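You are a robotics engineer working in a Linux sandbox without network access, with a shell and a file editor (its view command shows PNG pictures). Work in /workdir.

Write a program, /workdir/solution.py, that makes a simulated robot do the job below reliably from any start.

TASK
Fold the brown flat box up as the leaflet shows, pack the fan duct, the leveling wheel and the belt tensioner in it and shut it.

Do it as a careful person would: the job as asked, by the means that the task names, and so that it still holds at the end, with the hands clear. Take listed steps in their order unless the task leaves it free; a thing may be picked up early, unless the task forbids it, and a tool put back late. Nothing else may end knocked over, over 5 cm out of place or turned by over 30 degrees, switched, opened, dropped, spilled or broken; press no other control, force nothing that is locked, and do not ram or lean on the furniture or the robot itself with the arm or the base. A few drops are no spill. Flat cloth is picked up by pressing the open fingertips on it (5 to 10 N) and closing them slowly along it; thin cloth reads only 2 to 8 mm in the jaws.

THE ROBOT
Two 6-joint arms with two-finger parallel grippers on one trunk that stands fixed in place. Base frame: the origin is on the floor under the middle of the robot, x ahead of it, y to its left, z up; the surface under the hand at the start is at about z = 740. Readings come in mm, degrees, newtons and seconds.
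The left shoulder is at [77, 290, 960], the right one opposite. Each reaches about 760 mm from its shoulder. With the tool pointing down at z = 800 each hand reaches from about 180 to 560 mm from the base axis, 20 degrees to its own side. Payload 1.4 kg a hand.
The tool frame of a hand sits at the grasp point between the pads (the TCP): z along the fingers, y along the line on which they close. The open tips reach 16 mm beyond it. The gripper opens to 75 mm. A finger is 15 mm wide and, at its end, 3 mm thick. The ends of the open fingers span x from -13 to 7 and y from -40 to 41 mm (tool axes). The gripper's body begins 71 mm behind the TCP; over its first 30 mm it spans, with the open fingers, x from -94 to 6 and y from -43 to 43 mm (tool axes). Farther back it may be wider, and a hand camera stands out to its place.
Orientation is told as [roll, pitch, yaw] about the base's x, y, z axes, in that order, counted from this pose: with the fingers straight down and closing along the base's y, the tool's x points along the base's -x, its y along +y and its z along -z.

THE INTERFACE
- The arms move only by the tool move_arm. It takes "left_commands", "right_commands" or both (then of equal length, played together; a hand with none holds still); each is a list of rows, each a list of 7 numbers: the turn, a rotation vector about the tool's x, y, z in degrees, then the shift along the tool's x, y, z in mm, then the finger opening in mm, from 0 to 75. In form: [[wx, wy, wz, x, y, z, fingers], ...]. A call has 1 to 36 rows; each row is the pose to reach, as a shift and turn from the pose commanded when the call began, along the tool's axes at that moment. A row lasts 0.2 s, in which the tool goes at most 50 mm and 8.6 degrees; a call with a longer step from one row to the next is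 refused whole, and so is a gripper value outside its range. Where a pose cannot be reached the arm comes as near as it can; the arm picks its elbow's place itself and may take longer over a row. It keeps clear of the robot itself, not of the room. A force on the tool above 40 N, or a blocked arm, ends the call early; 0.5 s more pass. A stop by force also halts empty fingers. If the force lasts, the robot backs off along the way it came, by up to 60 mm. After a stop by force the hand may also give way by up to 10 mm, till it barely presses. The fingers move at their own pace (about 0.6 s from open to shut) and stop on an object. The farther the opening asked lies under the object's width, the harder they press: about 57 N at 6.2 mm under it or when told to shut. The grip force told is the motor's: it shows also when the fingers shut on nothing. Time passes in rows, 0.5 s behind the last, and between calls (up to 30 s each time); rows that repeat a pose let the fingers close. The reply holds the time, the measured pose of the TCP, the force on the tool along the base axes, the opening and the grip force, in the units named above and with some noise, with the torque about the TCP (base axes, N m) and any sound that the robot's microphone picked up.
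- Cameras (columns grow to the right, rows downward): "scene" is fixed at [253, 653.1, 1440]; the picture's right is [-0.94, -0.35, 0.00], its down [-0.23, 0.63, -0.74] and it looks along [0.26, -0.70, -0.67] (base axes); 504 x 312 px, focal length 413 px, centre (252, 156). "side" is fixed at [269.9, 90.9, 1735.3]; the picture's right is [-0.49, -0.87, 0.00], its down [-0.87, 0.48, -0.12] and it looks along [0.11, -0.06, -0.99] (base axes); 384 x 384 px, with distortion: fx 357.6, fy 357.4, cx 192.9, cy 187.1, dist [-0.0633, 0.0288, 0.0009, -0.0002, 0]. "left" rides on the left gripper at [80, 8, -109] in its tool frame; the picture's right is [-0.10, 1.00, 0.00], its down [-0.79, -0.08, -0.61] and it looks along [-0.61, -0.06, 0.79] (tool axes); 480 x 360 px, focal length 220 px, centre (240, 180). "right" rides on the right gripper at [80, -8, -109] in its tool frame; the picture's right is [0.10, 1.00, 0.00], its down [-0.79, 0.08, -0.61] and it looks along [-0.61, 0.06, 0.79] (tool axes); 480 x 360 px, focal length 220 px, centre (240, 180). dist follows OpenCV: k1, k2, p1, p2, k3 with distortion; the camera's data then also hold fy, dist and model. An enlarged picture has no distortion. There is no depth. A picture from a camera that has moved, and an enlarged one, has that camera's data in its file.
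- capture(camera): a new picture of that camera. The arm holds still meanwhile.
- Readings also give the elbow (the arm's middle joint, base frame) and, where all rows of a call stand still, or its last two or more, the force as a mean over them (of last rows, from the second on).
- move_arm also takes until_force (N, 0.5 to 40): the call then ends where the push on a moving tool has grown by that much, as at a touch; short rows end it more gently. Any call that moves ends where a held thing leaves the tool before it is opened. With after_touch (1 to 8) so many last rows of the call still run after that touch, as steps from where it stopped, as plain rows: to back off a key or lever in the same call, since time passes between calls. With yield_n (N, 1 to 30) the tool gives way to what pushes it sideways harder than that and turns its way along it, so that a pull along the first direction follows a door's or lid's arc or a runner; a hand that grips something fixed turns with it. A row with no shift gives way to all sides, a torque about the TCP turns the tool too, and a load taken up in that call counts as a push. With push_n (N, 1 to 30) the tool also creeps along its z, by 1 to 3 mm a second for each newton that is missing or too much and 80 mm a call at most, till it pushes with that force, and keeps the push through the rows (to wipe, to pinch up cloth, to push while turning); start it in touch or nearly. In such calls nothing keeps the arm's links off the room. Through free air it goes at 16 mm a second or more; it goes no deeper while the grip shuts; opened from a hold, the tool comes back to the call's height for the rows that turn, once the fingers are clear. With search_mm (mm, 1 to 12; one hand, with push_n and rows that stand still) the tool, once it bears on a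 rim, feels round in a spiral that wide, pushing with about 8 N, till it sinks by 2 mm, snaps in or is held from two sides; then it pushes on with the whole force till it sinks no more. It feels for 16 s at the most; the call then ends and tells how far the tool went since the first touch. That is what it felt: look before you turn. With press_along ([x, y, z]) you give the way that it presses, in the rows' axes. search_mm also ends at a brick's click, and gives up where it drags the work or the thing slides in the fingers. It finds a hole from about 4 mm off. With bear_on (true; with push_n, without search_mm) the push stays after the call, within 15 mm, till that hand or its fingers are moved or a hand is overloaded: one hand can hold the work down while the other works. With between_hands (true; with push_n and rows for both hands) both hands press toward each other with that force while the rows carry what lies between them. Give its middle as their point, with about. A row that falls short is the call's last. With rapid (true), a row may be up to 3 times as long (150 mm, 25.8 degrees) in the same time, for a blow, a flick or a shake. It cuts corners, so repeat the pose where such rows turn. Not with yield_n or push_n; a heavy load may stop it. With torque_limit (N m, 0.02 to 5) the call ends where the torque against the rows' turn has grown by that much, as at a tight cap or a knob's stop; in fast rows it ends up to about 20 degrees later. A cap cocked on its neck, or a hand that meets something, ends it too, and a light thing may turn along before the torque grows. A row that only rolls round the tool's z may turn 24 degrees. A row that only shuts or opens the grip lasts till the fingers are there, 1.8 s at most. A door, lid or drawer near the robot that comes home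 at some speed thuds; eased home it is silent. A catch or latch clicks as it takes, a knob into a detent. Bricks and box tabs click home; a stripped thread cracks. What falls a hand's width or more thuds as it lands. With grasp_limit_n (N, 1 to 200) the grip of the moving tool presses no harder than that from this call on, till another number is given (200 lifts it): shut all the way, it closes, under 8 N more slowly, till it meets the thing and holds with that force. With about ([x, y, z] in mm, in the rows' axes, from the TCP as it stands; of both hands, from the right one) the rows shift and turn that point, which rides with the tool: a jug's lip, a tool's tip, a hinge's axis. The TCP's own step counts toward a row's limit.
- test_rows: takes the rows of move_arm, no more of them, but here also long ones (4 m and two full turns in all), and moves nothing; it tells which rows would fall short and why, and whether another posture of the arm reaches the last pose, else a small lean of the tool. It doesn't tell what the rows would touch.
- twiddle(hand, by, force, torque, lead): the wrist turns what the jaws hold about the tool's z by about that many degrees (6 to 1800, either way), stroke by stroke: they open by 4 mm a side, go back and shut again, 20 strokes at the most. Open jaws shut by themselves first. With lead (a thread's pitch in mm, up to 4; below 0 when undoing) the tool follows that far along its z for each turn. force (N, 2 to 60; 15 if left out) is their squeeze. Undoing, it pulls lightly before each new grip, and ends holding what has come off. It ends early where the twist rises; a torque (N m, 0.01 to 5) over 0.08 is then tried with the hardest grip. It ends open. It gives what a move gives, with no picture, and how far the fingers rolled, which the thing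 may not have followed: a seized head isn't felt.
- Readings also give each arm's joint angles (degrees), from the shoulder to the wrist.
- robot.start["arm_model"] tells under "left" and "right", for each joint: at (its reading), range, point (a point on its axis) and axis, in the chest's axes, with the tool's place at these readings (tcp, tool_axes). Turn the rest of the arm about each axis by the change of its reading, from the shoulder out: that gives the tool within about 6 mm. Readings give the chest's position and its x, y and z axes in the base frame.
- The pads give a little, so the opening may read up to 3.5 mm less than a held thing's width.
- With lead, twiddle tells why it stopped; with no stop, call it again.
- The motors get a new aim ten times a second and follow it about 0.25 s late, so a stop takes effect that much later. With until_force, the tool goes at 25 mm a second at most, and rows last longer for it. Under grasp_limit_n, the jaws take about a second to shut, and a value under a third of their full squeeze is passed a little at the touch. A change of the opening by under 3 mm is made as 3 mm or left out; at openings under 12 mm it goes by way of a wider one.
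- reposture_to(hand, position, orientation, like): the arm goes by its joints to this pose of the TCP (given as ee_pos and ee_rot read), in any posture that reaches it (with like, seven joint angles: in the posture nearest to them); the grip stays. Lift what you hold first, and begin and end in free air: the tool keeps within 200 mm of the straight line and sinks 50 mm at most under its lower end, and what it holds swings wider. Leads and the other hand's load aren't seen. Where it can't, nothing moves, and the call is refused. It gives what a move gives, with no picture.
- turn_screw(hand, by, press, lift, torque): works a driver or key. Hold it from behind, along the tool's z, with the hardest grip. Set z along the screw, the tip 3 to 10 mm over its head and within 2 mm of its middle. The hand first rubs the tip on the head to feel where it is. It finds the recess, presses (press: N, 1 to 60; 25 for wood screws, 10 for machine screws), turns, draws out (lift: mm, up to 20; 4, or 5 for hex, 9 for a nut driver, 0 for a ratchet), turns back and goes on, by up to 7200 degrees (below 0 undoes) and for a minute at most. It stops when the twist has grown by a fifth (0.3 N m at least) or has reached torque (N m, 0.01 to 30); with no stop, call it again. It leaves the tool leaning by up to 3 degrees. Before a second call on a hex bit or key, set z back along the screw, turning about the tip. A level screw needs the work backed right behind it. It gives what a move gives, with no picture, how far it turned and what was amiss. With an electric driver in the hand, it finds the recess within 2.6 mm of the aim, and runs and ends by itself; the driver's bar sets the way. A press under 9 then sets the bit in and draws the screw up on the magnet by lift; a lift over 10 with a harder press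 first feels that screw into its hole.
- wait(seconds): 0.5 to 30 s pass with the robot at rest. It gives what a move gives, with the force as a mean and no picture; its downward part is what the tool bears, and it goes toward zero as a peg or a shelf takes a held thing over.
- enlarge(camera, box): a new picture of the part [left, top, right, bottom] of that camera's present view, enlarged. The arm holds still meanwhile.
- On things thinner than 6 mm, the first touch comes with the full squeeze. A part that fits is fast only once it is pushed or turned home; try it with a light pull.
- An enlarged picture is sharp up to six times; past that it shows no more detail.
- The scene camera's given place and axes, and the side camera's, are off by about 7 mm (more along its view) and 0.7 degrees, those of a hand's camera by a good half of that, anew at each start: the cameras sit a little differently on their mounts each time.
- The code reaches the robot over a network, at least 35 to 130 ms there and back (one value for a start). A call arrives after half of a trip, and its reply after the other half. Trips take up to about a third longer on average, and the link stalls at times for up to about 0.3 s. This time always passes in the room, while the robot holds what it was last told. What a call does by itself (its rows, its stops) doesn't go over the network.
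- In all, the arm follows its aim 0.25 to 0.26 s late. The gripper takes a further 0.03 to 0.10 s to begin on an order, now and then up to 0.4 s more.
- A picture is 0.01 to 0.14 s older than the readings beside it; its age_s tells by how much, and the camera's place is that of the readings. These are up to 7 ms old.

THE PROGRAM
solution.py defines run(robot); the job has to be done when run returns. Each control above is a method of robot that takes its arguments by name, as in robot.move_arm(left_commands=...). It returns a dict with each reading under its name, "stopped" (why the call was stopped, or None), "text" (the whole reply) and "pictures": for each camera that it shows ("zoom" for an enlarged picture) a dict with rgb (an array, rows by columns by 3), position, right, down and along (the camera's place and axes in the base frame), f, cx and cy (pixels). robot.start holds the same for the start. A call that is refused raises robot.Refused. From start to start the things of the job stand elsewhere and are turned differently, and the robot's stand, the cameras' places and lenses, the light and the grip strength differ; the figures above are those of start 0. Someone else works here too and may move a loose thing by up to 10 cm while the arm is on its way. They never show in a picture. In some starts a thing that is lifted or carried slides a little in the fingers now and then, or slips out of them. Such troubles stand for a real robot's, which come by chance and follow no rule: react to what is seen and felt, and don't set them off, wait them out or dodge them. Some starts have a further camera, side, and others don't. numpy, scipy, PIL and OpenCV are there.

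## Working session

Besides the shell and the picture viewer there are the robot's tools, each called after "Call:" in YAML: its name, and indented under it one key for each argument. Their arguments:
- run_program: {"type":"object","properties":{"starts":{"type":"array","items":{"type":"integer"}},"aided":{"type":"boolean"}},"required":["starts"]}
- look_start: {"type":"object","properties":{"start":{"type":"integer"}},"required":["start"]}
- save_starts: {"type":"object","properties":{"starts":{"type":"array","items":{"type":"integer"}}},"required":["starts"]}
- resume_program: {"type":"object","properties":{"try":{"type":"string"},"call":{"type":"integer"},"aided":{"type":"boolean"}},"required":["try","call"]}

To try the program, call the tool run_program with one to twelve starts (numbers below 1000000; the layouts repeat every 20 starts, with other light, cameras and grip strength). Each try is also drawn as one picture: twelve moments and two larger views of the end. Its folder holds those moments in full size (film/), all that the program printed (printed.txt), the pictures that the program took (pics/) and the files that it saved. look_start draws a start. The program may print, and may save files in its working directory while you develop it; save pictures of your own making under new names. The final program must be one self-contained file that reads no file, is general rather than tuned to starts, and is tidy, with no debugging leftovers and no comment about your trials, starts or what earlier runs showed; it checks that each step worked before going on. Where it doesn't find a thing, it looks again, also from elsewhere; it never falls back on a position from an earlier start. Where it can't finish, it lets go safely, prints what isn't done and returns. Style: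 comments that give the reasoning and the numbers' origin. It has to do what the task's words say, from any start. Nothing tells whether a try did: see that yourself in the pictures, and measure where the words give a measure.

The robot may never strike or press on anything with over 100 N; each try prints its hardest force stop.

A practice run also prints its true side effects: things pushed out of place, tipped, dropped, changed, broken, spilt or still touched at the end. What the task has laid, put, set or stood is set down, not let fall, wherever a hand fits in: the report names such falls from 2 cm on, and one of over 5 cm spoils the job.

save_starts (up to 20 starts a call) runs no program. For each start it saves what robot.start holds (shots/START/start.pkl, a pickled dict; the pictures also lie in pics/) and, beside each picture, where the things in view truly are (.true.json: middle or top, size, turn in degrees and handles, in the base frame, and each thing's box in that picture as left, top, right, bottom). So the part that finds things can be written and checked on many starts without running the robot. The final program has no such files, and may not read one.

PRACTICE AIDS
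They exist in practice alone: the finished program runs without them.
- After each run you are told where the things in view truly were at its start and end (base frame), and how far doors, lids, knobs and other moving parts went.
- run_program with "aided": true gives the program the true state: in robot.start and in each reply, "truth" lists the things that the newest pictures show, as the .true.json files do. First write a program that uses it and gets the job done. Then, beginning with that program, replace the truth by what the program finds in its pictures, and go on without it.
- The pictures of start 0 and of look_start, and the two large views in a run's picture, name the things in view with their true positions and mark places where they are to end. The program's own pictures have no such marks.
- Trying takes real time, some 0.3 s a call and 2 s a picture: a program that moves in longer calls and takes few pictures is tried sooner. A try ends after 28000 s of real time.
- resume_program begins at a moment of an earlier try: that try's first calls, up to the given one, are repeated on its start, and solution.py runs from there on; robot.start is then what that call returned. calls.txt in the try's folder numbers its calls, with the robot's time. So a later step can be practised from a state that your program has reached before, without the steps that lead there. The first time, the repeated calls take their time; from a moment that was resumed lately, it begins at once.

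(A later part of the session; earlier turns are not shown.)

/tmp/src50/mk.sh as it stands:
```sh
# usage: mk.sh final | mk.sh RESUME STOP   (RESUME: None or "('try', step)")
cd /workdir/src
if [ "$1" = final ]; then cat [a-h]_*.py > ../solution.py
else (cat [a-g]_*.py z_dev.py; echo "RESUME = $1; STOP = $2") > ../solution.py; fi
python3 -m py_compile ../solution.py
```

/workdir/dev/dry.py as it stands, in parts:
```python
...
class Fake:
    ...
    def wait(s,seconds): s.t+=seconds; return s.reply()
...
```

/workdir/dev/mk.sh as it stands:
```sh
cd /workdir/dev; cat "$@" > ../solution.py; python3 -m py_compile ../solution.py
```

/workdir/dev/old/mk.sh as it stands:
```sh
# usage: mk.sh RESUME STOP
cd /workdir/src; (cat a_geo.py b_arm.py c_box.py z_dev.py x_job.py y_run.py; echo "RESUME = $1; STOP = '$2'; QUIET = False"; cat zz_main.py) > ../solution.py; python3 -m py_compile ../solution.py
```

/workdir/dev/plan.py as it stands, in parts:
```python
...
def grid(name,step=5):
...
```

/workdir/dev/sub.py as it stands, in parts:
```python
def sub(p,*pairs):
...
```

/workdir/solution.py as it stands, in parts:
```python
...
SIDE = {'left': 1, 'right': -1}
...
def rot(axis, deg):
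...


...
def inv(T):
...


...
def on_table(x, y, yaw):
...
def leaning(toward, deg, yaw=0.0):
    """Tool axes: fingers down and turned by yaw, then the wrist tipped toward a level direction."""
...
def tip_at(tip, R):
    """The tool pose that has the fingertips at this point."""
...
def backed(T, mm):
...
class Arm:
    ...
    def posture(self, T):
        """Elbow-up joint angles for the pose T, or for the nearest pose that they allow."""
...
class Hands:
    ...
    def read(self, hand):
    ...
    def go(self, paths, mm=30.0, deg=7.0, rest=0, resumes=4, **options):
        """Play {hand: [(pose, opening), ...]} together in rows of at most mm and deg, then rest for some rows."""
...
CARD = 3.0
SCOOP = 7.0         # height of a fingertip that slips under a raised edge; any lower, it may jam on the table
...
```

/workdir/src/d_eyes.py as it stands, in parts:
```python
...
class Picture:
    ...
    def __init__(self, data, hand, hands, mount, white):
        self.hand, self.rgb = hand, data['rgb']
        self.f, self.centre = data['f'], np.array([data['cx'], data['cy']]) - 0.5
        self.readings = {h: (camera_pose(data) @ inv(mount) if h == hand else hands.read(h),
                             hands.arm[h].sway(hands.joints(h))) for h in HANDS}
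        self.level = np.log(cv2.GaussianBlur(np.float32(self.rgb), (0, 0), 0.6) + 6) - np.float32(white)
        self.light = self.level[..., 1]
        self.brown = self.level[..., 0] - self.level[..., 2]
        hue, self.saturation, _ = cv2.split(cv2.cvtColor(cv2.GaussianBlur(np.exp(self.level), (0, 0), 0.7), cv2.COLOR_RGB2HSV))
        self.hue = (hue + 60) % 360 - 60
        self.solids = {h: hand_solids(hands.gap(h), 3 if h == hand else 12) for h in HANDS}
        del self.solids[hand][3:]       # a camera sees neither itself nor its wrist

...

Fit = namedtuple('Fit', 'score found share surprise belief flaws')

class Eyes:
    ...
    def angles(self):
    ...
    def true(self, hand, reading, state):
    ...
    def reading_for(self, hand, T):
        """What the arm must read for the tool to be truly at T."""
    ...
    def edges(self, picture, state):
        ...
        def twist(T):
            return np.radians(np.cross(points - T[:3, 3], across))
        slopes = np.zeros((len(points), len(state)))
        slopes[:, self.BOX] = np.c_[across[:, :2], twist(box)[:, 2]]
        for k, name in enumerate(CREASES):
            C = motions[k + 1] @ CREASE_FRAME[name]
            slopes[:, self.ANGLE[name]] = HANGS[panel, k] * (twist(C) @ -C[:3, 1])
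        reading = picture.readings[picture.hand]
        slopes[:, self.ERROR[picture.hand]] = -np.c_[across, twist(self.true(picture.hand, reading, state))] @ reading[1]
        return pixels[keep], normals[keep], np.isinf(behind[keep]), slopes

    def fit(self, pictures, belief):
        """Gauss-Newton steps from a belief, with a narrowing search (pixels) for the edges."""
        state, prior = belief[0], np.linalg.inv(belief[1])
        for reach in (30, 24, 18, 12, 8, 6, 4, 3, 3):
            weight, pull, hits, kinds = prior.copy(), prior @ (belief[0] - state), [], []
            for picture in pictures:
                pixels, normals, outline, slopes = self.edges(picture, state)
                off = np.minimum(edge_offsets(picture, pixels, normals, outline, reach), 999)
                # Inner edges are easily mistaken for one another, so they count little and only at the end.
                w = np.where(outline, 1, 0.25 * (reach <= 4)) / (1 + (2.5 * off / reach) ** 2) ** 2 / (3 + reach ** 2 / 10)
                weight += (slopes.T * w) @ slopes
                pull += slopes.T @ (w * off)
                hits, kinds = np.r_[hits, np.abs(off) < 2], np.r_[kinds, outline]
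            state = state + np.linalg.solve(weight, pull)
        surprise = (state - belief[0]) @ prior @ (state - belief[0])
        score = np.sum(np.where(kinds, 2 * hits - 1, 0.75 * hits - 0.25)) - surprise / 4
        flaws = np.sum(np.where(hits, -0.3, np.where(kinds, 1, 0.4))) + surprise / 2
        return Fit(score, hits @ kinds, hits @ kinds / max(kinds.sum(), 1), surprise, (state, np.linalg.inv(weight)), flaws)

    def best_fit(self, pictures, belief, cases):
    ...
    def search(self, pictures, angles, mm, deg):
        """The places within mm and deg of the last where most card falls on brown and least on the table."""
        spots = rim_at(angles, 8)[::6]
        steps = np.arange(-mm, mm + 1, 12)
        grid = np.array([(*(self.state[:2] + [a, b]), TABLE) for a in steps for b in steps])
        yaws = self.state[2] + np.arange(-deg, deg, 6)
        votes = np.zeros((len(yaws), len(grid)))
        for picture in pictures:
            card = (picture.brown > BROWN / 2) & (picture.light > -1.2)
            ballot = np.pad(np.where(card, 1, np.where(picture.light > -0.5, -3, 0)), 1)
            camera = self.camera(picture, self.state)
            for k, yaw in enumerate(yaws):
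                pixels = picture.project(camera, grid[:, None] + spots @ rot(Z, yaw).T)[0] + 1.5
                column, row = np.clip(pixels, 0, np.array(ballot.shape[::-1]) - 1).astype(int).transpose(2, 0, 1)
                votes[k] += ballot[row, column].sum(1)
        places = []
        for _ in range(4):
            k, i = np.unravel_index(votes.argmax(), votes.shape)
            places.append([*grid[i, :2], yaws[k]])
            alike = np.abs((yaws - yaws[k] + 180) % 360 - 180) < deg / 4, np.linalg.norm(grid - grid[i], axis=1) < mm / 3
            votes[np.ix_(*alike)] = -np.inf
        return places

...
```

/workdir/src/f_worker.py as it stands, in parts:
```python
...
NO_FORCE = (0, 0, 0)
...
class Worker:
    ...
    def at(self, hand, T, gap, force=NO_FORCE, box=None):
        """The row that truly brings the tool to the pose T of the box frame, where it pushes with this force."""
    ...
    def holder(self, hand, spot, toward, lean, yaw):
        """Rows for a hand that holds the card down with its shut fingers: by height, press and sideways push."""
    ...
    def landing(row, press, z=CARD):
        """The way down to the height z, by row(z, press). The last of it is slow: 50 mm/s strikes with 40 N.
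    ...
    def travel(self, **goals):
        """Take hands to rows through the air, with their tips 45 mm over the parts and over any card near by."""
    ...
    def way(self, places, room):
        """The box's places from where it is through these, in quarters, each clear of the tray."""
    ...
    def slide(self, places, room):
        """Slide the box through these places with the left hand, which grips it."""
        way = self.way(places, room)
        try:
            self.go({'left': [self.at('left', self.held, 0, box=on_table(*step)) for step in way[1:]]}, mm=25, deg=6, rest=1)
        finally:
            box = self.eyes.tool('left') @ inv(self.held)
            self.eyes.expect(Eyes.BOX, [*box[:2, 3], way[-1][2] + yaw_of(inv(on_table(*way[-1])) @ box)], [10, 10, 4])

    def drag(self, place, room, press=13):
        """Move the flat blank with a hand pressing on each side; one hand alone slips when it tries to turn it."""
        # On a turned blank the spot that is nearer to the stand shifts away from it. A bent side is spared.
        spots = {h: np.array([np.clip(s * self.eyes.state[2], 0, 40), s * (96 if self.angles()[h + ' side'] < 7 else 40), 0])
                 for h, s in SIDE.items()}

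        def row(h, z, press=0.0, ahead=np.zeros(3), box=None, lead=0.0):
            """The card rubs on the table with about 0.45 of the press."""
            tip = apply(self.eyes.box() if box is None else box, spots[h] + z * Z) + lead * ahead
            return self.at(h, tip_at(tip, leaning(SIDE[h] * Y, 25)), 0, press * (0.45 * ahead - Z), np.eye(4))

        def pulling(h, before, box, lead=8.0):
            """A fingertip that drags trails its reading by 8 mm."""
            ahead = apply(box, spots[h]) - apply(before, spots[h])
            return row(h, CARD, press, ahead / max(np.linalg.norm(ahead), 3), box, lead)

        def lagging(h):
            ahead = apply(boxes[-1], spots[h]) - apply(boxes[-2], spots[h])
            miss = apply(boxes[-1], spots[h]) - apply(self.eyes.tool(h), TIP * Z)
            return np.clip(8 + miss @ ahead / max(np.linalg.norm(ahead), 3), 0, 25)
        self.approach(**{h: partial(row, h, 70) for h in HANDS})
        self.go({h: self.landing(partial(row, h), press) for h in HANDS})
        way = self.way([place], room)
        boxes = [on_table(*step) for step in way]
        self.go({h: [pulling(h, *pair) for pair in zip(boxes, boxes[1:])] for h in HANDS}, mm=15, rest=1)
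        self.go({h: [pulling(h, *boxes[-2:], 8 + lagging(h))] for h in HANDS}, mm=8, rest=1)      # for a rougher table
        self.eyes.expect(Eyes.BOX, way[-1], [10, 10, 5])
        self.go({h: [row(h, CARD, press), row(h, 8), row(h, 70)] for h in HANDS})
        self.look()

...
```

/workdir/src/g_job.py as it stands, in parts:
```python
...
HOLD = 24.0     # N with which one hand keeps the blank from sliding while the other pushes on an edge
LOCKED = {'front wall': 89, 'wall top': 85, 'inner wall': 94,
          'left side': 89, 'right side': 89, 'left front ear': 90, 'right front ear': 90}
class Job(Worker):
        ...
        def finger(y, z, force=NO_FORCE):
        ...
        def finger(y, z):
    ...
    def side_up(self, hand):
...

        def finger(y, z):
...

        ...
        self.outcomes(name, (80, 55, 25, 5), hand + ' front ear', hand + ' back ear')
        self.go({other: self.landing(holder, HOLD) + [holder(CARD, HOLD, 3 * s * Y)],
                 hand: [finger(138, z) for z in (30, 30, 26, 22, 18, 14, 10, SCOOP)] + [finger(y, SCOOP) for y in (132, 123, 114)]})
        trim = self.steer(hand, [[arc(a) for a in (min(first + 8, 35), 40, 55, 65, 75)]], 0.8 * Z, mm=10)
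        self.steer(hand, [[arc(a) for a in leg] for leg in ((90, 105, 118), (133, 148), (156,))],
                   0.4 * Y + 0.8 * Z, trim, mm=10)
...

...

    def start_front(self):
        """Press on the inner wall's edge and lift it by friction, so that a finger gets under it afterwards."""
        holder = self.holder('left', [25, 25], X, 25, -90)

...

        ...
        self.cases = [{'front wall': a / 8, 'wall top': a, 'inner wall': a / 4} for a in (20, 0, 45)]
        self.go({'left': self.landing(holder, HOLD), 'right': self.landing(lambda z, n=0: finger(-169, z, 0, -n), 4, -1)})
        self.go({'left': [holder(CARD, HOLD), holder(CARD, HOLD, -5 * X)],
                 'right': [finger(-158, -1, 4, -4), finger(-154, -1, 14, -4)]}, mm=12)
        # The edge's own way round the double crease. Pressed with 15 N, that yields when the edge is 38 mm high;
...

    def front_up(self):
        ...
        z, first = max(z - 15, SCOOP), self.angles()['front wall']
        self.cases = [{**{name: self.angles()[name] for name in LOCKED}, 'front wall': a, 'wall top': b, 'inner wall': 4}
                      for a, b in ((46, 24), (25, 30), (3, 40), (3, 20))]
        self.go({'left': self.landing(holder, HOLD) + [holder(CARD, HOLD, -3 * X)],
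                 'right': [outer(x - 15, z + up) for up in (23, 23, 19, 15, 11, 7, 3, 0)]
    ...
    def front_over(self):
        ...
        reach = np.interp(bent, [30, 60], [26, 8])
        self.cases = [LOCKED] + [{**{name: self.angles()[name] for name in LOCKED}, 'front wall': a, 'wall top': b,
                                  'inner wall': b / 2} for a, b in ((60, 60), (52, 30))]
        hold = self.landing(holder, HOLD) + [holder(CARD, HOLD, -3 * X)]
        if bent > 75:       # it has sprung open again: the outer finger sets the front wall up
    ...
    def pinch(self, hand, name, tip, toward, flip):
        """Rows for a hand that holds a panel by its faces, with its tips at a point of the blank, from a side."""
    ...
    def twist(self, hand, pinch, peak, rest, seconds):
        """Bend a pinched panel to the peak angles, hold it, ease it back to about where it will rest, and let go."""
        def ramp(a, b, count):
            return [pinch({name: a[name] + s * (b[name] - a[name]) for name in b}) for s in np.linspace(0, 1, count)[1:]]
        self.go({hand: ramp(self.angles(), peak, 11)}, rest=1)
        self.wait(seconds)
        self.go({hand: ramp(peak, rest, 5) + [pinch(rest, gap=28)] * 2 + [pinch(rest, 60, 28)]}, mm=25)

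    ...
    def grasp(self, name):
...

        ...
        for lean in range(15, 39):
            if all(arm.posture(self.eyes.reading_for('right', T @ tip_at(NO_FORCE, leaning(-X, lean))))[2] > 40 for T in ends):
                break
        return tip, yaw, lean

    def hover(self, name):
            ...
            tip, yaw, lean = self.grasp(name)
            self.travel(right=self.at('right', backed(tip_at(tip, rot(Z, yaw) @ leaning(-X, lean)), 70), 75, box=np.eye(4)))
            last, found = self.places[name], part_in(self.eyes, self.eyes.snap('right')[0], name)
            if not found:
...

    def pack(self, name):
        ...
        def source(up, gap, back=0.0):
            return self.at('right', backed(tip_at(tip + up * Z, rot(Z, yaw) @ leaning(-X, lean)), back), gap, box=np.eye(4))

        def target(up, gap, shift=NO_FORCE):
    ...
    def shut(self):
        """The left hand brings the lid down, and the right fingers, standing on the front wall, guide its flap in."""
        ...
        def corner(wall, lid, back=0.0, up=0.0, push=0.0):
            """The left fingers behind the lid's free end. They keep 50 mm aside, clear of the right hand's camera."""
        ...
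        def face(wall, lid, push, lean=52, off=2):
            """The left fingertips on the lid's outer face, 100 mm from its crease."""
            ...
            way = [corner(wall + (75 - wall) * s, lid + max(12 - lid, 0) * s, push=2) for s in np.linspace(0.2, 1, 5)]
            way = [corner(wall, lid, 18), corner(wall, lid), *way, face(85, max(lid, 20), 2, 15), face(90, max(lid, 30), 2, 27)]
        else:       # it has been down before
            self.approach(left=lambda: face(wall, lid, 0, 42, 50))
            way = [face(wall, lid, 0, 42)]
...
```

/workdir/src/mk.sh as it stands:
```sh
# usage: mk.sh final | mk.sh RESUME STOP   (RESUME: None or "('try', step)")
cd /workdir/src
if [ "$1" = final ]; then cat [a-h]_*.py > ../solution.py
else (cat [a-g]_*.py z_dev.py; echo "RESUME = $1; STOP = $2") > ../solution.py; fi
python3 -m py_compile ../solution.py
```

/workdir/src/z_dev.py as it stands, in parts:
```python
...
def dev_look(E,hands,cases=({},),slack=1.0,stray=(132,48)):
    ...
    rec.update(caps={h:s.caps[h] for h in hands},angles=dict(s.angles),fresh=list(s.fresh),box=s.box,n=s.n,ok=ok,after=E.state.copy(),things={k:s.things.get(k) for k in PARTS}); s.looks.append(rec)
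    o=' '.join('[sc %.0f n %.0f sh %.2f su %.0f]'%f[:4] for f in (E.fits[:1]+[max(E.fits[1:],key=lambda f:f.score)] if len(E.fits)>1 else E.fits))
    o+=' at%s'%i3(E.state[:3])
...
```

```bash
cd /workdir; python3 - <<'E'
exec(open('dev/sub.py').read())
sub('src/d_eyes.py',
("""        hue, self.saturation, _ = cv2.split(cv2.cvtColor(cv2.GaussianBlur(np.exp(self.level), (0, 0), 0.7), cv2.COLOR_RGB2HSV))
""","""        balanced = cv2.GaussianBlur(np.exp(self.level), (0, 0), 0.7)
        hue, self.saturation, _ = cv2.split(cv2.cvtColor(balanced, cv2.COLOR_RGB2HSV))
"""),
("""        slopes[:, self.ERROR[picture.hand]] = -np.c_[across, twist(self.true(picture.hand, reading, state))] @ reading[1]
""","""        tool = self.true(picture.hand, reading, state)
        slopes[:, self.ERROR[picture.hand]] = -np.c_[across, twist(tool)] @ reading[1]
"""),
("""                w = np.where(outline, 1, 0.25 * (reach <= 4)) / (1 + (2.5 * off / reach) ** 2) ** 2 / (3 + reach ** 2 / 10)
""","""                trust = np.where(outline, 1, 0.25 * (reach <= 4)) / (3 + reach ** 2 / 10)
                w = trust / (1 + (2.5 * off / reach) ** 2) ** 2
"""),
("""        return Fit(score, hits @ kinds, hits @ kinds / max(kinds.sum(), 1), surprise, (state, np.linalg.inv(weight)), flaws)
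""","""        found = hits @ kinds
        return Fit(score, flaws, found, found / max(kinds.sum(), 1), surprise, (state, np.linalg.inv(weight)))
"""),
("Fit = namedtuple('Fit', 'score found share surprise belief flaws')","Fit = namedtuple('Fit', 'score flaws found share surprise belief')"),
("""            alike = np.abs((yaws - yaws[k] + 180) % 360 - 180) < deg / 4, np.linalg.norm(grid - grid[i], axis=1) < mm / 3
            votes[np.ix_(*alike)] = -np.inf
""","""            alike = np.abs((yaws - yaws[k] + 180) % 360 - 180) < deg / 4
            votes[np.ix_(alike, np.linalg.norm(grid - grid[i], axis=1) < mm / 3)] = -np.inf
"""))
sub('src/z_dev.py',("'[sc %.0f n %.0f sh %.2f su %.0f]'%f[:4]","'[sc %.0f n %.0f sh %.2f su %.0f]'%(f.score,f.found,f.share,f.surprise)"))
sub('src/f_worker.py',
("""        try:
            self.go({'left': [self.at('left', self.held, 0, box=on_table(*step)) for step in way[1:]]}, mm=25, deg=6, rest=1)
""","""        rows = [self.at('left', self.held, 0, box=on_table(*step)) for step in way[1:]]
        try:
            self.go({'left': rows}, mm=25, deg=6, rest=1)
"""),
("""        spots = {h: np.array([np.clip(s * self.eyes.state[2], 0, 40), s * (96 if self.angles()[h + ' side'] < 7 else 40), 0])
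                 for h, s in SIDE.items()}
""","""        spots = {h: np.clip(s * self.eyes.state[2], 0, 40) * X + s * (96 if self.angles()[h + ' side'] < 7 else 40) * Y
                 for h, s in SIDE.items()}
"""))
sub('src/g_job.py',
("""        self.go({other: self.landing(holder, HOLD) + [holder(CARD, HOLD, 3 * s * Y)],
                 hand: [finger(138, z) for z in (30, 30, 26, 22, 18, 14, 10, SCOOP)] + [finger(y, SCOOP) for y in (132, 123, 114)]})
""","""        self.go({other: self.landing(holder, HOLD) + [holder(CARD, HOLD, 3 * s * Y)],
                 hand: [finger(138, z) for z in (30, 30, 26, 22, 18, 14, 10, SCOOP)]
                 + [finger(y, SCOOP) for y in (132, 123, 114)]})
"""),
("""        self.go({'left': self.landing(holder, HOLD), 'right': self.landing(lambda z, n=0: finger(-169, z, 0, -n), 4, -1)})
""","""        self.go({'left': self.landing(holder, HOLD),
                 'right': self.landing(lambda z, n=0: finger(-169, z, 0, -n), 4, -1)})
"""),
("""        self.cases = [{**{name: self.angles()[name] for name in LOCKED}, 'front wall': a, 'wall top': b, 'inner wall': 4}
                      for a, b in ((46, 24), (25, 30), (3, 40), (3, 20))]
""","""        self.cases = self.front_cases((46, 24, 4), (25, 30, 4), (3, 40, 4), (3, 20, 4))
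"""),
("""        self.cases = [LOCKED] + [{**{name: self.angles()[name] for name in LOCKED}, 'front wall': a, 'wall top': b,
                                  'inner wall': b / 2} for a, b in ((60, 60), (52, 30))]
""","""        self.cases = [LOCKED] + self.front_cases((60, 60, 30), (52, 30, 15))
"""),
("""    def start_front(self):
""","""    def front_cases(self, *outcomes):
        \"\"\"The cases for these angles of the three front creases; the sides and the ears may change a little.\"\"\"
        now = {name: self.angles()[name] for name in LOCKED}
        return [{**now, 'front wall': a, 'wall top': b, 'inner wall': c} for a, b, c in outcomes]

    def start_front(self):
"""),
("""            return [pinch({name: a[name] + s * (b[name] - a[name]) for name in b}) for s in np.linspace(0, 1, count)[1:]]
        self.go({hand: ramp(self.angles(), peak, 11)}, rest=1)
        self.wait(seconds)
        self.go({hand: ramp(peak, rest, 5) +""","""            return [pinch({name: a[name] + (b[name] - a[name]) * (k + 1) / count for name in b}) for k in range(count)]
        self.go({hand: ramp(self.angles(), peak, 10)}, rest=1)
        self.wait(seconds)
        self.go({hand: ramp(peak, rest, 4) +"""),
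("""            if all(arm.posture(self.eyes.reading_for('right', T @ tip_at(NO_FORCE, leaning(-X, lean))))[2] > 40 for T in ends):
""","""            tool = tip_at(np.zeros(3), leaning(-X, lean))
            if all(arm.posture(self.eyes.reading_for('right', T @ tool))[2] > 40 for T in ends):
"""),
("""            self.travel(right=self.at('right', backed(tip_at(tip, rot(Z, yaw) @ leaning(-X, lean)), 70), 75, box=np.eye(4)))
""","""            grasp = tip_at(tip, rot(Z, yaw) @ leaning(-X, lean))
            self.travel(right=self.at('right', backed(grasp, 70), 75, box=np.eye(4)))
"""),
("""            return self.at('right', backed(tip_at(tip + up * Z, rot(Z, yaw) @ leaning(-X, lean)), back), gap, box=np.eye(4))
""","""            grasp = tip_at(tip + up * Z, rot(Z, yaw) @ leaning(-X, lean))
            return self.at('right', backed(grasp, back), gap, box=np.eye(4))
"""),
("""            way = [corner(wall, lid, 18), corner(wall, lid), *way, face(85, max(lid, 20), 2, 15), face(90, max(lid, 30), 2, 27)]
""","""            way = [corner(wall, lid, 18), corner(wall, lid), *way,
                   face(85, max(lid, 20), 2, 15), face(90, max(lid, 30), 2, 27)]
"""))
E
sh src/mk.sh final; awk 'length>120{print FILENAME":"FNR": "length}' src/[a-h]_*.py; cat dev/dry.py | head -60; grep -n "^class\|^def " solution.py | wc -l; grep -B3 -n "^# -----" solution.py | head -60
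```

```text
import pickle, sys, json, time, traceback, glob
for f in sorted(glob.glob('/workdir/src/[a-h]_*.py')): exec(compile(open(f).read(),f.split('/')[-1],'exec'))
src=open('/workdir/dev/plan.py').read(); src=src[src.index('np.set_print'):].replace('def apart(','def gap_between(')
exec(src)
class Fake:
    Refused=RuntimeError
    def __init__(s,start):
        s.start=start; s.state=dict(start); s.job=None; s.n=0; s.t=0; s.notes={}; s.pics=0; s.step='survey'
        s.q={h:np.array(s.state[h+'_joint angles'])[JOINTS] for h in HANDS}
        s.T={h:pose(s.state[h+'_ee_pos'],(lambda r:rot(Z,r[2])@rot(Y,r[1])@rot(X,r[0])@DOWN)(s.state[h+'_ee_rot'])) for h in HANDS}
        s.g={h:s.state[h+'_finger_gap'] for h in HANDS}; s.arm={h:Arm(start,h) for h in HANDS}
    def note(s,k,v,f=max):
        fr=[x for x in traceback.extract_stack() if x.filename.startswith(('g_','f_')) and x.name not in('achieve','steer','travel','approach','at','aim','<lambda>')]
        w=(s.step,'%s:%d'%(fr[-1].name,fr[-1].lineno) if fr else '',k); s.notes[w]=f(s.notes.get(w,v),v)
    def move_arm(s,left_commands=None,right_commands=None,**k):
        s.n+=1; cmd={h:c for h,c in zip(HANDS,(left_commands,right_commands)) if c}; T0=dict(s.T); n=len(next(iter(cmd.values()))); s.t+=.2*n+.6
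        free=any(x.name=='travel' for x in traceback.extract_stack())
        for i in range(n):
            for h,c in cmd.items():
                T=T0[h]@pose(c[i][3:6],turn(c[i][:3])); d=apart(s.T[h],T)
                if d[0]>50.01 or d[1]>8.6: s.note('STEP',1)
                s.T[h],s.g[h]=T,c[i][6]; q,e=s.arm[h].solve(T,s.q[h])
                if np.abs(q-s.q[h]).max()>30: s.note(h[0]+' jump',np.abs(q-s.q[h]).max())
                s.q[h]=q
                if e>2: s.note(h[0]+' IK',e)
            if i%2 and i<n-1: continue
            for h in cmd:
                for x in hits(s.T[h],s.g[h],s.job.eyes.box(),s.job.angles(),m=0):
                    if (free and s.step!='survey' and x!='slab') or x in('mast','base'): s.note(h[0]+' hits '+x,1)
                d=slab(apply(s.T[h],HULL[min(HULL,key=lambda g:abs(g-s.g[h]))]))
                if d<25: s.note(h[0]+' slab',d+.01,min)
            d=gap_between(*[cloud(h,s.T[h],s.q[h],s.g[h]) for h in HANDS])
            if d<33: s.note('apart',d,min)
        return s.reply()
    def reply(s):
        r=dict(s.state); r['stopped']=None
        for h in HANDS:
            e=Rotation.from_matrix(s.T[h][:3,:3]@DOWN.T).as_euler('xyz',degrees=True)
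            r.update({h+'_ee_pos':s.T[h][:3,3],h+'_ee_rot':e,h+'_finger_gap':46 if h=='right' and s.g[h]==0 and 'pack' in s.step else s.g[h],h+'_joint angles':np.insert(s.q[h],2,0),h+'_force':np.zeros(3)})
        r['time_s']=s.t; r['heard']='click click'; return r
    def wait(s,seconds): s.t+=seconds; return s.reply()
def dry(k):
    global part_in,tray_in
    S=pickle.load(open(f'/workdir/shots/{k}/start.pkl','rb')); T={t['name']:t for t in json.load(open(f'/workdir/shots/{k}/pics/000_left.true.json'))['things']}
    f=Fake(S); j=Job(f); f.job=j; E=j.eyes; P={n:pose([*T[n]['centre'][:2],744],rot(Z,T[n]['yaw']+90)) for n in PARTS}
    tray=apply(P['leveling wheel'],[(x,y,0) for x in range(-130,131,10) for y in range(-65,66,10)])[:,:2]
    def snap(*h): f.pics+=len(h); E.pictures=list(h); return E.pictures
    def look(hands,cases=({},),slack=1,stray=None):
        snap(*hands)
        if stray and stray[1]==180: b=T['brown flat box']; E.state[:3]=[*b['centre'][:2],b['yaw']+90]
        for n,a in cases[0].items(): E.state[E.ANGLE[n]]=a
        if slack==6 and f.step.startswith('pack') and f.g['right']==75: n=f.step[9:]; P[n]=E.box()@pose([*PARTS[n].berth[:2],3])
        return True
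    E.snap=snap; E.look=look; E.calibrate=lambda h:True
    part_in=lambda e,p,n:(P[n],True); tray_in=lambda *a:tray
    def pushing(s,T,force):
        G=s.forward(s.posture(T))[0]; d=apart(G,T)
        if d[0]>3 or d[1]>4: f.note('lr'[int(s.shoulder[1]<0)]+' clamp',complex(round(d[0]),round(d[1])),lambda a,b:complex(max(a.real,b.real),max(a.imag,b.imag)))
        return G
    Arm.pushing=pushing
49
26-    """A step did not work, and trying again did not help."""
27-
28-
29:# ---------------------------------------------------------------- geometry
--
103-    return T @ pose([0, 0, -mm])
104-
105-
106:# ---------------------------------------------------------------- the arms
--
286-        across = [(raised(arm.forward(first + s * (last - first))[0]), gap + s * (goal[1] - gap))
287-                  for s in np.linspace(0, 1, 7)[1:-1]]
288-        return [(raised(start), gap)] + across + [goal]
289:# ---------------------------------------------------------------- the box
--
375-    return tip, R, force
376-
377-
378:# ---------------------------------------------------------------- seeing the box
--
739-        return True
740-
741-
742:# ---------------------------------------------------------------- seeing the parts
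--
817-    return points[np.isin(labels, labels[(off < 70) & (labels > 0)])]
818-
819-
820:# ---------------------------------------------------------------- working on the box
--
1093-        raise Trouble(f'could not {what}')
1094-
1095-
1096:# ---------------------------------------------------------------- the job
```

```bash
cd /workdir; (printf '\n\n'; cat src/c_box.py) > /tmp/c && cp /tmp/c src/c_box.py; head -5 src/a_geo.py; python3 - <<'E'
p='/workdir/src/a_geo.py'
s=open(p).read()
doc='''"""Fold the flat brown mailer box as its leaflet shows, pack three printer parts in it and shut it.

The order is the leaflet's: sides up, ears in, front wall up and over till its tabs click, back wall up, the lid's
wings and flap in, parts in, lid shut. The hand cameras track the box, the angle of each crease and the errors of
the arms all at once; each step is aimed by a look before it, checked by a look after it, and tried again if need be.
Lengths are in mm, angles in degrees and forces in N.
"""
'''
if not s.startswith('"""'): open(p,'w').write(doc+s)
E
sh src/mk.sh final; timeout 500 python3 dev/dry.py 15 | tail -30
```

```text
import re
from collections import namedtuple
from contextlib import suppress
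from functools import partial

## 15 t 470 calls 167 pics 92 (370, 135, 108) [15, 24, 15]
  fold the right front ear in: [above:137] r clamp 1/6;
  fold the left front ear in: [ear_in:145] r slab 16;
  shut the lid: [shut:528] apart 33;
```

Call:
run_program:
  starts: [35,51,26,60]

```text
start 35: the program ran to its end; ended at 562 s after 284 calls; force stops 0; side effects: none; picture: runs/068_start35/film.png
truly, at the start (base frame, mm): brown flat box middle [318.0, 114.0, 741.0], turned -86.0 degrees; fan duct middle [337.0, -98.0, 753.0], turned -105.0 degrees; brown flat box inside top [320.0, 114.0, 743.0], turned -86.0 degrees; leveling wheel middle [412.0, -127.0, 753.0], turned -111.0 degrees; belt tensioner middle [487.0, -155.0, 753.0], turned -119.0 degrees; brown flat box left side middle [311.0, 216.0, 741.0], turned to 0.0 degrees (shut 90.0, open 0.0); brown flat box left back ear middle [399.0, 222.0, 741.0], turned to 0.0 degrees (shut 90.0, open 0.0); brown flat box back wall middle [406.0, 120.0, 741.0], turned to -0.0 degrees (shut 90.0, open 0.0); spares tray middle [412.0, -127.0, 744.0], turned -111.0 degrees; brown flat box right side middle [325.0, 11.0, 741.0], turned to 0.0 degrees (shut 90.0, open 0.0); brown flat box left front ear middle [221.0, 210.0, 741.0], turned to -0.0 degrees (shut 90.0, open 0.0); brown flat box front wall middle [230.0, 108.0, 741.0], turned to -0.0 degrees (shut 90.0, open 0.0); brown flat box left lid wing middle [486.0, 218.0, 741.0], turned to 0.0 degrees (shut 90.0, open 0.0); brown flat box lid middle [489.0, 125.0, 741.0], turned to -0.0 degrees (shut 90.0, open 0.0); brown flat box right front ear middle [235.0, 5.0, 741.0], turned to -0.0 degrees (shut 90.0, open 0.0); brown flat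 box wall top middle [205.0, 106.0, 741.0], turned to -0.0 degrees (shut 90.0, open 0.0)
truly, at the end (base frame, mm): brown flat box middle [371.0, 134.0, 741.0], turned 18.0 degrees; fan duct middle [331.0, 145.0, 752.0], turned 17.0 degrees; brown flat box inside top [370.0, 136.0, 743.0], turned 18.0 degrees; leveling wheel middle [395.0, 164.0, 752.0], turned -60.0 degrees; belt tensioner middle [379.0, 114.0, 752.0], turned 18.0 degrees; spares tray middle [412.0, -127.0, 744.0], turned -111.0 degrees; brown flat box left front ear middle [339.0, 57.0, 763.0], turned to 89.5 degrees (shut 90.0, open 0.0); brown flat box wall top middle [391.0, 74.0, 784.0], turned to 90.7 degrees (shut 90.0, open 0.0); brown flat box front wall middle [392.0, 71.0, 763.0], turned to 89.3 degrees (shut 90.0, open 0.0); brown flat box inner wall middle [389.0, 77.0, 763.0], turned to 88.3 degrees (shut 90.0, open 0.0); brown flat box back wall middle [350.0, 198.0, 763.0], turned to 87.5 degrees (shut 90.0, open 0.0); brown flat box lid flap middle [388.0, 82.0, 761.0], turned to 84.0 degrees (shut 90.0, open 0.0); brown flat box right back ear middle [406.0, 212.0, 763.0], turned to 89.4 degrees (shut 90.0, open 0.0); brown flat box left back ear middle [297.0, 177.0, 763.0], turned to 89.4 degrees (shut 90.0, open 0.0); brown flat box left side middle [293.0, 109.0, 763.0], turned to 89.7 degrees (shut 90.0, open 0.0); brown flat box right front ear middle [442.0, 91.0, 763.0], turned to 89.5 degrees (shut 90.0, open 0.0)
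truly, parts that move: brown flat box left side turns from 90 (shut) to 0 (open) degrees: 0 at the start, -0.1 to 138.8 on the way, 89.7 at the end; brown flat box left back ear turns from 90 (shut) to 0 (open) degrees: 0 at the start, -9.2 to 152.7 on the way, 89.4 at the end; brown flat box back wall turns from 90 (shut) to 0 (open) degrees: -0 at the start, -0 to 88 on the way, 87.5 at the end; brown flat box right side turns from 90 (shut) to 0 (open) degrees: 0 at the start, 0 to 139.4 on the way, 89.7 at the end; brown flat box left front ear turns from 90 (shut) to 0 (open) degrees: -0 at the start, -9.2 to 132.3 on the way, 89.5 at the end; brown flat box front wall turns from 90 (shut) to 0 (open) degrees: -0 at the start, -0.1 to 92.1 on the way, 89.3 at the end; brown flat box left lid wing turns from 90 (shut) to 0 (open) degrees: 0 at the start, 0 to 156.1 on the way, 91 at the end; brown flat box lid turns from 90 (shut) to 0 (open) degrees: -0 at the start, -2.3 to 95.5 on the way, 95.5 at the end
The box is folded, packed and shut.

start 51: the program ran to its end; ended at 466 s after 236 calls; force stops 0; side effects: none; picture: runs/068_start51/film.png
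truly, at the start (base frame, mm): brown flat box middle [392.0, 201.0, 741.0], turned -86.0 degrees; fan duct middle [371.0, -8.0, 753.0], turned -80.0 degrees; brown flat box inside top [393.0, 201.0, 743.0], turned -86.0 degrees; leveling wheel middle [450.0, -3.0, 753.0], turned -86.0 degrees; belt tensioner middle [530.0, 3.0, 753.0], turned -94.0 degrees; brown flat box front wall middle [303.0, 195.0, 741.0], turned to -0.0 degrees (shut 90.0, open 0.0); brown flat box wall top middle [279.0, 193.0, 741.0], turned to -0.0 degrees (shut 90.0, open 0.0); brown flat box inner wall middle [254.0, 192.0, 741.0], turned to 0.0 degrees (shut 90.0, open 0.0); brown flat box left front ear middle [295.0, 298.0, 741.0], turned to -0.0 degrees (shut 90.0, open 0.0); brown flat box left side middle [385.0, 304.0, 741.0], turned to 0.0 degrees (shut 90.0, open 0.0); brown flat box right front ear middle [308.0, 92.0, 741.0], turned to -0.0 degrees (shut 90.0, open 0.0); brown flat box right side middle [398.0, 98.0, 741.0], turned to 0.0 degrees (shut 90.0, open 0.0); brown flat box back wall middle [480.0, 206.0, 741.0], turned to -0.0 degrees (shut 90.0, open 0.0); spares tray middle [450.0, -3.0, 744.0], turned -86.0 degrees; brown flat box left back ear middle [472.0, 309.0, 741.0], turned to 0.0 degrees (shut 90.0, open 0.0); brown flat box right back ear middle [486.0, 104.0, 741.0], turned to 0.0 degrees (shut 90.0, open 0.0)
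truly, at the end (base frame, mm): brown flat box middle [355.0, 241.0, 741.0], turned -11.0 degrees; fan duct middle [371.0, -8.0, 753.0], turned -80.0 degrees; brown flat box inside top [356.0, 242.0, 743.0], turned -11.0 degrees; leveling wheel middle [450.0, -3.0, 753.0], turned -86.0 degrees; belt tensioner middle [530.0, 3.0, 753.0], turned -94.0 degrees; brown flat box left back ear middle [300.0, 318.0, 771.0], turned to 83.9 degrees (shut 90.0, open 0.0); brown flat box left lid wing middle [298.0, 429.0, 748.0], turned to 1.1 degrees (shut 90.0, open 0.0); brown flat box lid middle [388.0, 409.0, 747.0], turned to -0.8 degrees (shut 90.0, open 0.0); brown flat box lid flap middle [403.0, 485.0, 751.0], turned to -0.0 degrees (shut 90.0, open 0.0); brown flat box back wall middle [372.0, 327.0, 743.0], turned to 3.6 degrees (shut 90.0, open 0.0); brown flat box left side middle [266.0, 258.0, 761.0], turned to 64.0 degrees (shut 90.0, open 0.0); brown flat box right back ear middle [435.0, 291.0, 771.0], turned to 86.3 degrees (shut 90.0, open 0.0); spares tray middle [450.0, -3.0, 744.0], turned -86.0 degrees; brown flat box right lid wing middle [480.0, 393.0, 748.0], turned to 1.0 degrees (shut 90.0, open 0.0); brown flat box left front ear middle [276.0, 184.0, 772.0], turned to 74.2 degrees (shut 90.0, open 0.0); brown flat box right side middle [444.0, 223.0, 761.0], turned to 65.9 degrees (shut 90.0, open 0.0)
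truly, parts that move: brown flat box front wall turns from 90 (shut) to 0 (open) degrees: -0 at the start, -0 to 101 on the way, 58.3 at the end; brown flat box wall top turns from 90 (shut) to 0 (open) degrees: -0 at the start, -16 to 37.8 on the way, 3.4 at the end; brown flat box inner wall turns from 90 (shut) to 0 (open) degrees: 0 at the start, -11.8 to 15 on the way, 1.5 at the end; brown flat box left front ear turns from 90 (shut) to 0 (open) degrees: -0 at the start, -8.1 to 131 on the way, 74.2 at the end; brown flat box left side turns from 90 (shut) to 0 (open) degrees: 0 at the start, -0.1 to 138.3 on the way, 64 at the end; brown flat box right front ear turns from 90 (shut) to 0 (open) degrees: -0 at the start, -12.3 to 135.7 on the way, 77.1 at the end; brown flat box right side turns from 90 (shut) to 0 (open) degrees: 0 at the start, 0 to 140.3 on the way, 65.9 at the end; brown flat box back wall turns from 90 (shut) to 0 (open) degrees: -0 at the start, -0 to 19.2 on the way, 3.6 at the end
raise the front wall: not yet
raise the front wall: not yet
raise the front wall: not yet
raise the front wall: not yet
raise the front wall: not yet
raise the front wall: not yet
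raise the front wall: not yet
raise the front wall: not yet
Not done: could not raise the front wall. The steps after it are left undone.

start 26: the program ran to its end; ended at 549 s after 271 calls; force stops 0; side effects: none; picture: runs/068_start26/film.png
truly, at the start (base frame, mm): brown flat box middle [343.0, 132.0, 741.0], turned -84.0 degrees; fan duct middle [331.0, -127.0, 753.0], turned -74.0 degrees; brown flat box inside top [345.0, 132.0, 743.0], turned -84.0 degrees; leveling wheel middle [410.0, -113.0, 753.0], turned -80.0 degrees; belt tensioner middle [489.0, -100.0, 753.0], turned -88.0 degrees; folded green t-shirt middle [280.0, -628.0, 750.0], turned -1.0 degrees; brown flat box front wall middle [256.0, 123.0, 741.0], turned to -0.0 degrees (shut 90.0, open 0.0); brown flat box wall top middle [231.0, 121.0, 741.0], turned to -0.0 degrees (shut 90.0, open 0.0); brown flat box left side middle [333.0, 235.0, 741.0], turned to 0.0 degrees (shut 90.0, open 0.0); brown flat box left front ear middle [243.0, 225.0, 741.0], turned to -0.0 degrees (shut 90.0, open 0.0); brown flat box inner wall middle [206.0, 118.0, 741.0], turned to 0.0 degrees (shut 90.0, open 0.0); brown flat box right side middle [354.0, 29.0, 741.0], turned to 0.0 degrees (shut 90.0, open 0.0); brown flat box back wall middle [431.0, 141.0, 741.0], turned to -0.0 degrees (shut 90.0, open 0.0); brown flat box right front ear middle [264.0, 20.0, 741.0], turned to -0.0 degrees (shut 90.0, open 0.0); brown flat box left back ear middle [420.0, 243.0, 741.0], turned to 0.0 degrees (shut 90.0, open 0.0); brown flat box right back ear middle [441.0, 39.0, 741.0], turned to 0.0 degrees (shut 90.0, open 0.0)
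truly, at the end (base frame, mm): brown flat box middle [372.0, 137.0, 741.0], turned 18.0 degrees; fan duct middle [329.0, 151.0, 752.0], turned 18.0 degrees; brown flat box inside top [372.0, 138.0, 743.0], turned 18.0 degrees; leveling wheel middle [397.0, 174.0, 752.0], turned -30.0 degrees; belt tensioner middle [376.0, 120.0, 752.0], turned 17.0 degrees; spares tray middle [410.0, -113.0, 744.0], turned -80.0 degrees; brown flat box left front ear middle [339.0, 60.0, 763.0], turned to 89.5 degrees (shut 90.0, open 0.0); brown flat box wall top middle [391.0, 76.0, 784.0], turned to 91.8 degrees (shut 90.0, open 0.0); brown flat box back wall middle [352.0, 201.0, 763.0], turned to 87.3 degrees (shut 90.0, open 0.0); brown flat box front wall middle [392.0, 73.0, 763.0], turned to 89.3 degrees (shut 90.0, open 0.0); brown flat box right back ear middle [407.0, 214.0, 763.0], turned to 89.4 degrees (shut 90.0, open 0.0); brown flat box inner wall middle [390.0, 80.0, 763.0], turned to 87.3 degrees (shut 90.0, open 0.0); brown flat box left back ear middle [299.0, 180.0, 763.0], turned to 89.3 degrees (shut 90.0, open 0.0); brown flat box lid flap middle [389.0, 84.0, 762.0], turned to 84.0 degrees (shut 90.0, open 0.0); brown flat box left side middle [294.0, 112.0, 763.0], turned to 89.7 degrees (shut 90.0, open 0.0); brown flat box right front ear middle [443.0, 93.0, 763.0], turned to 89.5 degrees (shut 90.0, open 0.0)
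truly, parts that move: brown flat box front wall turns from 90 (shut) to 0 (open) degrees: -0 at the start, -0.1 to 91.9 on the way, 89.3 at the end; brown flat box wall top turns from 90 (shut) to 0 (open) degrees: -0 at the start, -0 to 97.3 on the way, 91.8 at the end; brown flat box left side turns from 90 (shut) to 0 (open) degrees: 0 at the start, -0.1 to 139 on the way, 89.7 at the end; brown flat box left front ear turns from 90 (shut) to 0 (open) degrees: -0 at the start, -9.6 to 132.9 on the way, 89.5 at the end; brown flat box inner wall turns from 90 (shut) to 0 (open) degrees: 0 at the start, -8.5 to 109.7 on the way, 87.3 at the end; brown flat box right side turns from 90 (shut) to 0 (open) degrees: 0 at the start, 0 to 140.4 on the way, 90.2 at the end; brown flat box back wall turns from 90 (shut) to 0 (open) degrees: -0 at the start, -0 to 88.5 on the way, 87.3 at the end; brown flat box right front ear turns from 90 (shut) to 0 (open) degrees: -0 at the start, -12.5 to 131.1 on the way, 89.5 at the end
The box is folded, packed and shut.

start 60: the program ran to its end; ended at 566 s after 283 calls; force stops 0; side effects: none; picture: runs/068_start60/film.png
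truly, at the start (base frame, mm): brown flat box middle [347.0, 92.0, 741.0], turned -83.0 degrees; fan duct middle [334.0, -163.0, 753.0], turned -74.0 degrees; brown flat box inside top [349.0, 92.0, 743.0], turned -83.0 degrees; leveling wheel middle [412.0, -148.0, 753.0], turned -80.0 degrees; belt tensioner middle [491.0, -134.0, 753.0], turned -88.0 degrees; brown flat box front wall middle [260.0, 82.0, 741.0], turned to -0.0 degrees (shut 90.0, open 0.0); spares tray middle [412.0, -148.0, 744.0], turned -80.0 degrees; brown flat box wall top middle [235.0, 79.0, 741.0], turned to -0.0 degrees (shut 90.0, open 0.0); brown flat box right side middle [360.0, -10.0, 741.0], turned to 0.0 degrees (shut 90.0, open 0.0); brown flat box back wall middle [435.0, 103.0, 741.0], turned to -0.0 degrees (shut 90.0, open 0.0); brown flat box left side middle [335.0, 195.0, 741.0], turned to 0.0 degrees (shut 90.0, open 0.0); brown flat box inner wall middle [211.0, 76.0, 741.0], turned to 0.0 degrees (shut 90.0, open 0.0); brown flat box right front ear middle [270.0, -21.0, 741.0], turned to -0.0 degrees (shut 90.0, open 0.0); brown flat box left front ear middle [245.0, 184.0, 741.0], turned to -0.0 degrees (shut 90.0, open 0.0); brown flat box right back ear middle [447.0, 1.0, 741.0], turned to 0.0 degrees (shut 90.0, open 0.0); brown flat box left back ear middle [422.0, 205.0, 741.0], turned to 0.0 degrees (shut 90.0, open 0.0)
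truly, at the end (base frame, mm): brown flat box middle [373.0, 141.0, 741.0], turned 18.0 degrees; fan duct middle [331.0, 154.0, 752.0], turned 19.0 degrees; brown flat box inside top [373.0, 143.0, 743.0], turned 18.0 degrees; leveling wheel middle [400.0, 175.0, 752.0], turned -25.0 degrees; belt tensioner middle [377.0, 122.0, 752.0], turned 18.0 degrees; spares tray middle [412.0, -148.0, 744.0], turned -80.0 degrees; brown flat box left front ear middle [341.0, 64.0, 763.0], turned to 89.5 degrees (shut 90.0, open 0.0); brown flat box back wall middle [352.0, 205.0, 763.0], turned to 87.3 degrees (shut 90.0, open 0.0); brown flat box wall top middle [393.0, 81.0, 784.0], turned to 91.7 degrees (shut 90.0, open 0.0); brown flat box right back ear middle [407.0, 219.0, 762.0], turned to 89.4 degrees (shut 90.0, open 0.0); brown flat box left back ear middle [299.0, 183.0, 763.0], turned to 89.3 degrees (shut 90.0, open 0.0); brown flat box front wall middle [394.0, 78.0, 763.0], turned to 89.3 degrees (shut 90.0, open 0.0); brown flat box inner wall middle [392.0, 84.0, 763.0], turned to 87.4 degrees (shut 90.0, open 0.0); brown flat box lid flap middle [391.0, 89.0, 761.0], turned to 84.0 degrees (shut 90.0, open 0.0); brown flat box lid middle [371.0, 148.0, 782.0], turned to 95.5 degrees (shut 90.0, open 0.0); brown flat box left side middle [296.0, 115.0, 763.0], turned to 89.7 degrees (shut 90.0, open 0.0)
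truly, parts that move: brown flat box front wall turns from 90 (shut) to 0 (open) degrees: -0 at the start, -0.1 to 91.4 on the way, 89.3 at the end; brown flat box wall top turns from 90 (shut) to 0 (open) degrees: -0 at the start, -0.1 to 98.3 on the way, 91.7 at the end; brown flat box right side turns from 90 (shut) to 0 (open) degrees: 0 at the start, 0 to 138.2 on the way, 91 at the end; brown flat box back wall turns from 90 (shut) to 0 (open) degrees: -0 at the start, -0 to 88.9 on the way, 87.3 at the end; brown flat box left side turns from 90 (shut) to 0 (open) degrees: 0 at the start, -0.1 to 138.4 on the way, 89.7 at the end; brown flat box inner wall turns from 90 (shut) to 0 (open) degrees: 0 at the start, -8.8 to 108.3 on the way, 87.4 at the end; brown flat box right front ear turns from 90 (shut) to 0 (open) degrees: -0 at the start, -8 to 127.9 on the way, 89.6 at the end; brown flat box left front ear turns from 90 (shut) to 0 (open) degrees: -0 at the start, -8.3 to 126.8 on the way, 89.5 at the end
The box is folded, packed and shut.
```

```bash
cd /workdir; ls runs/068_start51 | head; wc -l runs/068_start51/calls.txt; sed -n 105,150p runs/068_start51/calls.txt | cut -c1-220; ls runs/068_start51/pics | sed -n 90,150p | grep png | tr '\n' ' '
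```

```text
calls.txt
film
film.png
pics
printed.txt
solution.py
236 runs/068_start51/calls.txt
105 185.0 s move_arm
106 185.1 s capture
107 185.2 s capture
108 189.0 s move_arm
109 189.1 s capture
110 189.2 s capture
111 193.4 s move_arm
112 196.1 s move_arm
113 197.9 s move_arm
114 199.1 s move_arm
115 202.7 s wait
116 204.9 s move_arm
117 205.1 s capture
118 205.2 s capture
119 211.2 s move_arm
120 211.3 s capture
121 211.5 s capture
122 215.3 s move_arm
123 218.1 s move_arm
124 220.5 s move_arm
125 221.4 s move_arm
126 222.8 s move_arm
127 225.9 s wait
128 228.5 s move_arm
129 228.6 s capture
130 228.7 s capture
131 232.2 s move_arm
132 232.3 s capture
133 232.5 s capture
134 236.5 s move_arm
135 238.6 s move_arm
136 243.8 s move_arm
137 248.4 s wait
138 252.5 s move_arm
139 254.9 s move_arm
140 255.0 s capture
141 255.1 s capture
142 256.4 s move_arm
143 256.5 s capture
144 256.6 s capture
145 260.6 s move_arm
146 263.5 s move_arm
147 267.1 s move_arm
148 269.7 s wait
149 272.8 s move_arm
150 277.4 s wait
132_right.png 134_left.png 135_right.png 143_left.png 144_right.png 147_left.png 148_right.png 157_left.png 158_right.png 160_left.png 161_right.png 170_left.png 171_right.png 173_left.png 174_right.png 185_left.png 186_right.png 188_left.png 189_right.png 200_left.png 201_right.png 203_left.png 204_right.png 214_left.png 215_right.png 217_left.png 218_right.png 229_left.png 230_right.png 232_left.png 233_right.png 
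```

View /workdir/runs/068_start51/film.png

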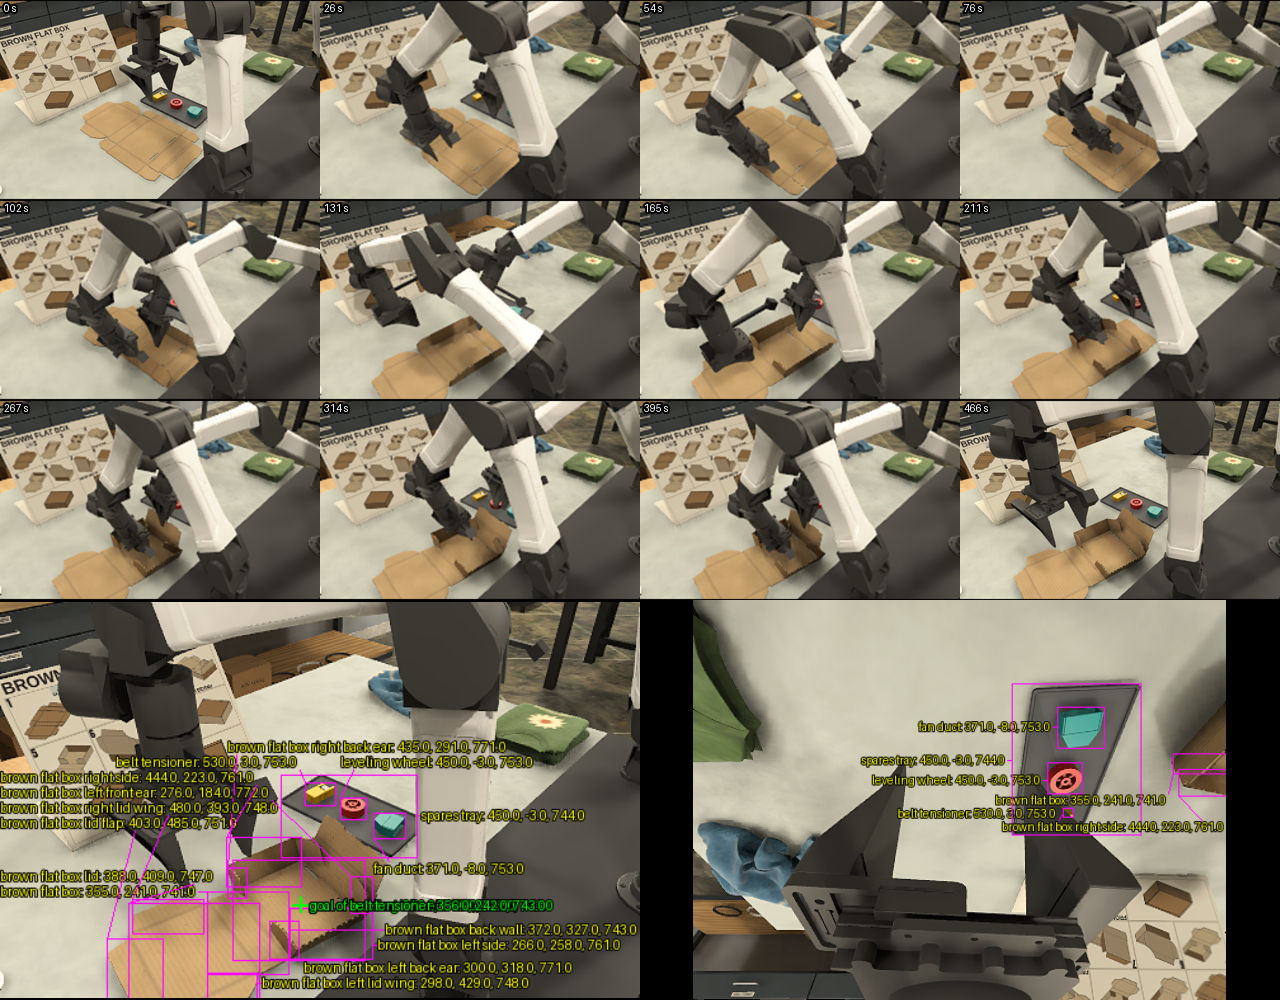

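```bash
cd /workdir; cp solution.py dev/final_068.py; sh src/mk.sh None 10; cat dev/show.sh
```

```text
# show.sh RUN_startN from to   (steps)
awk -v a="$2" -v b="$3" '/^== /{p=($2>=a && $2<=b)} p' /workdir/runs/$1/dev.txt | sed -E 's/ *!!stopped: stopped in/ !!/; s/\(the readings are from.*//; s/:[0-9]+<[a-z_]+:[0-9]+//; s/ 0\.[0-9]s$//; s/ +/ /g; s/F\(/(/g' | cut -c1-${4:-170}
```

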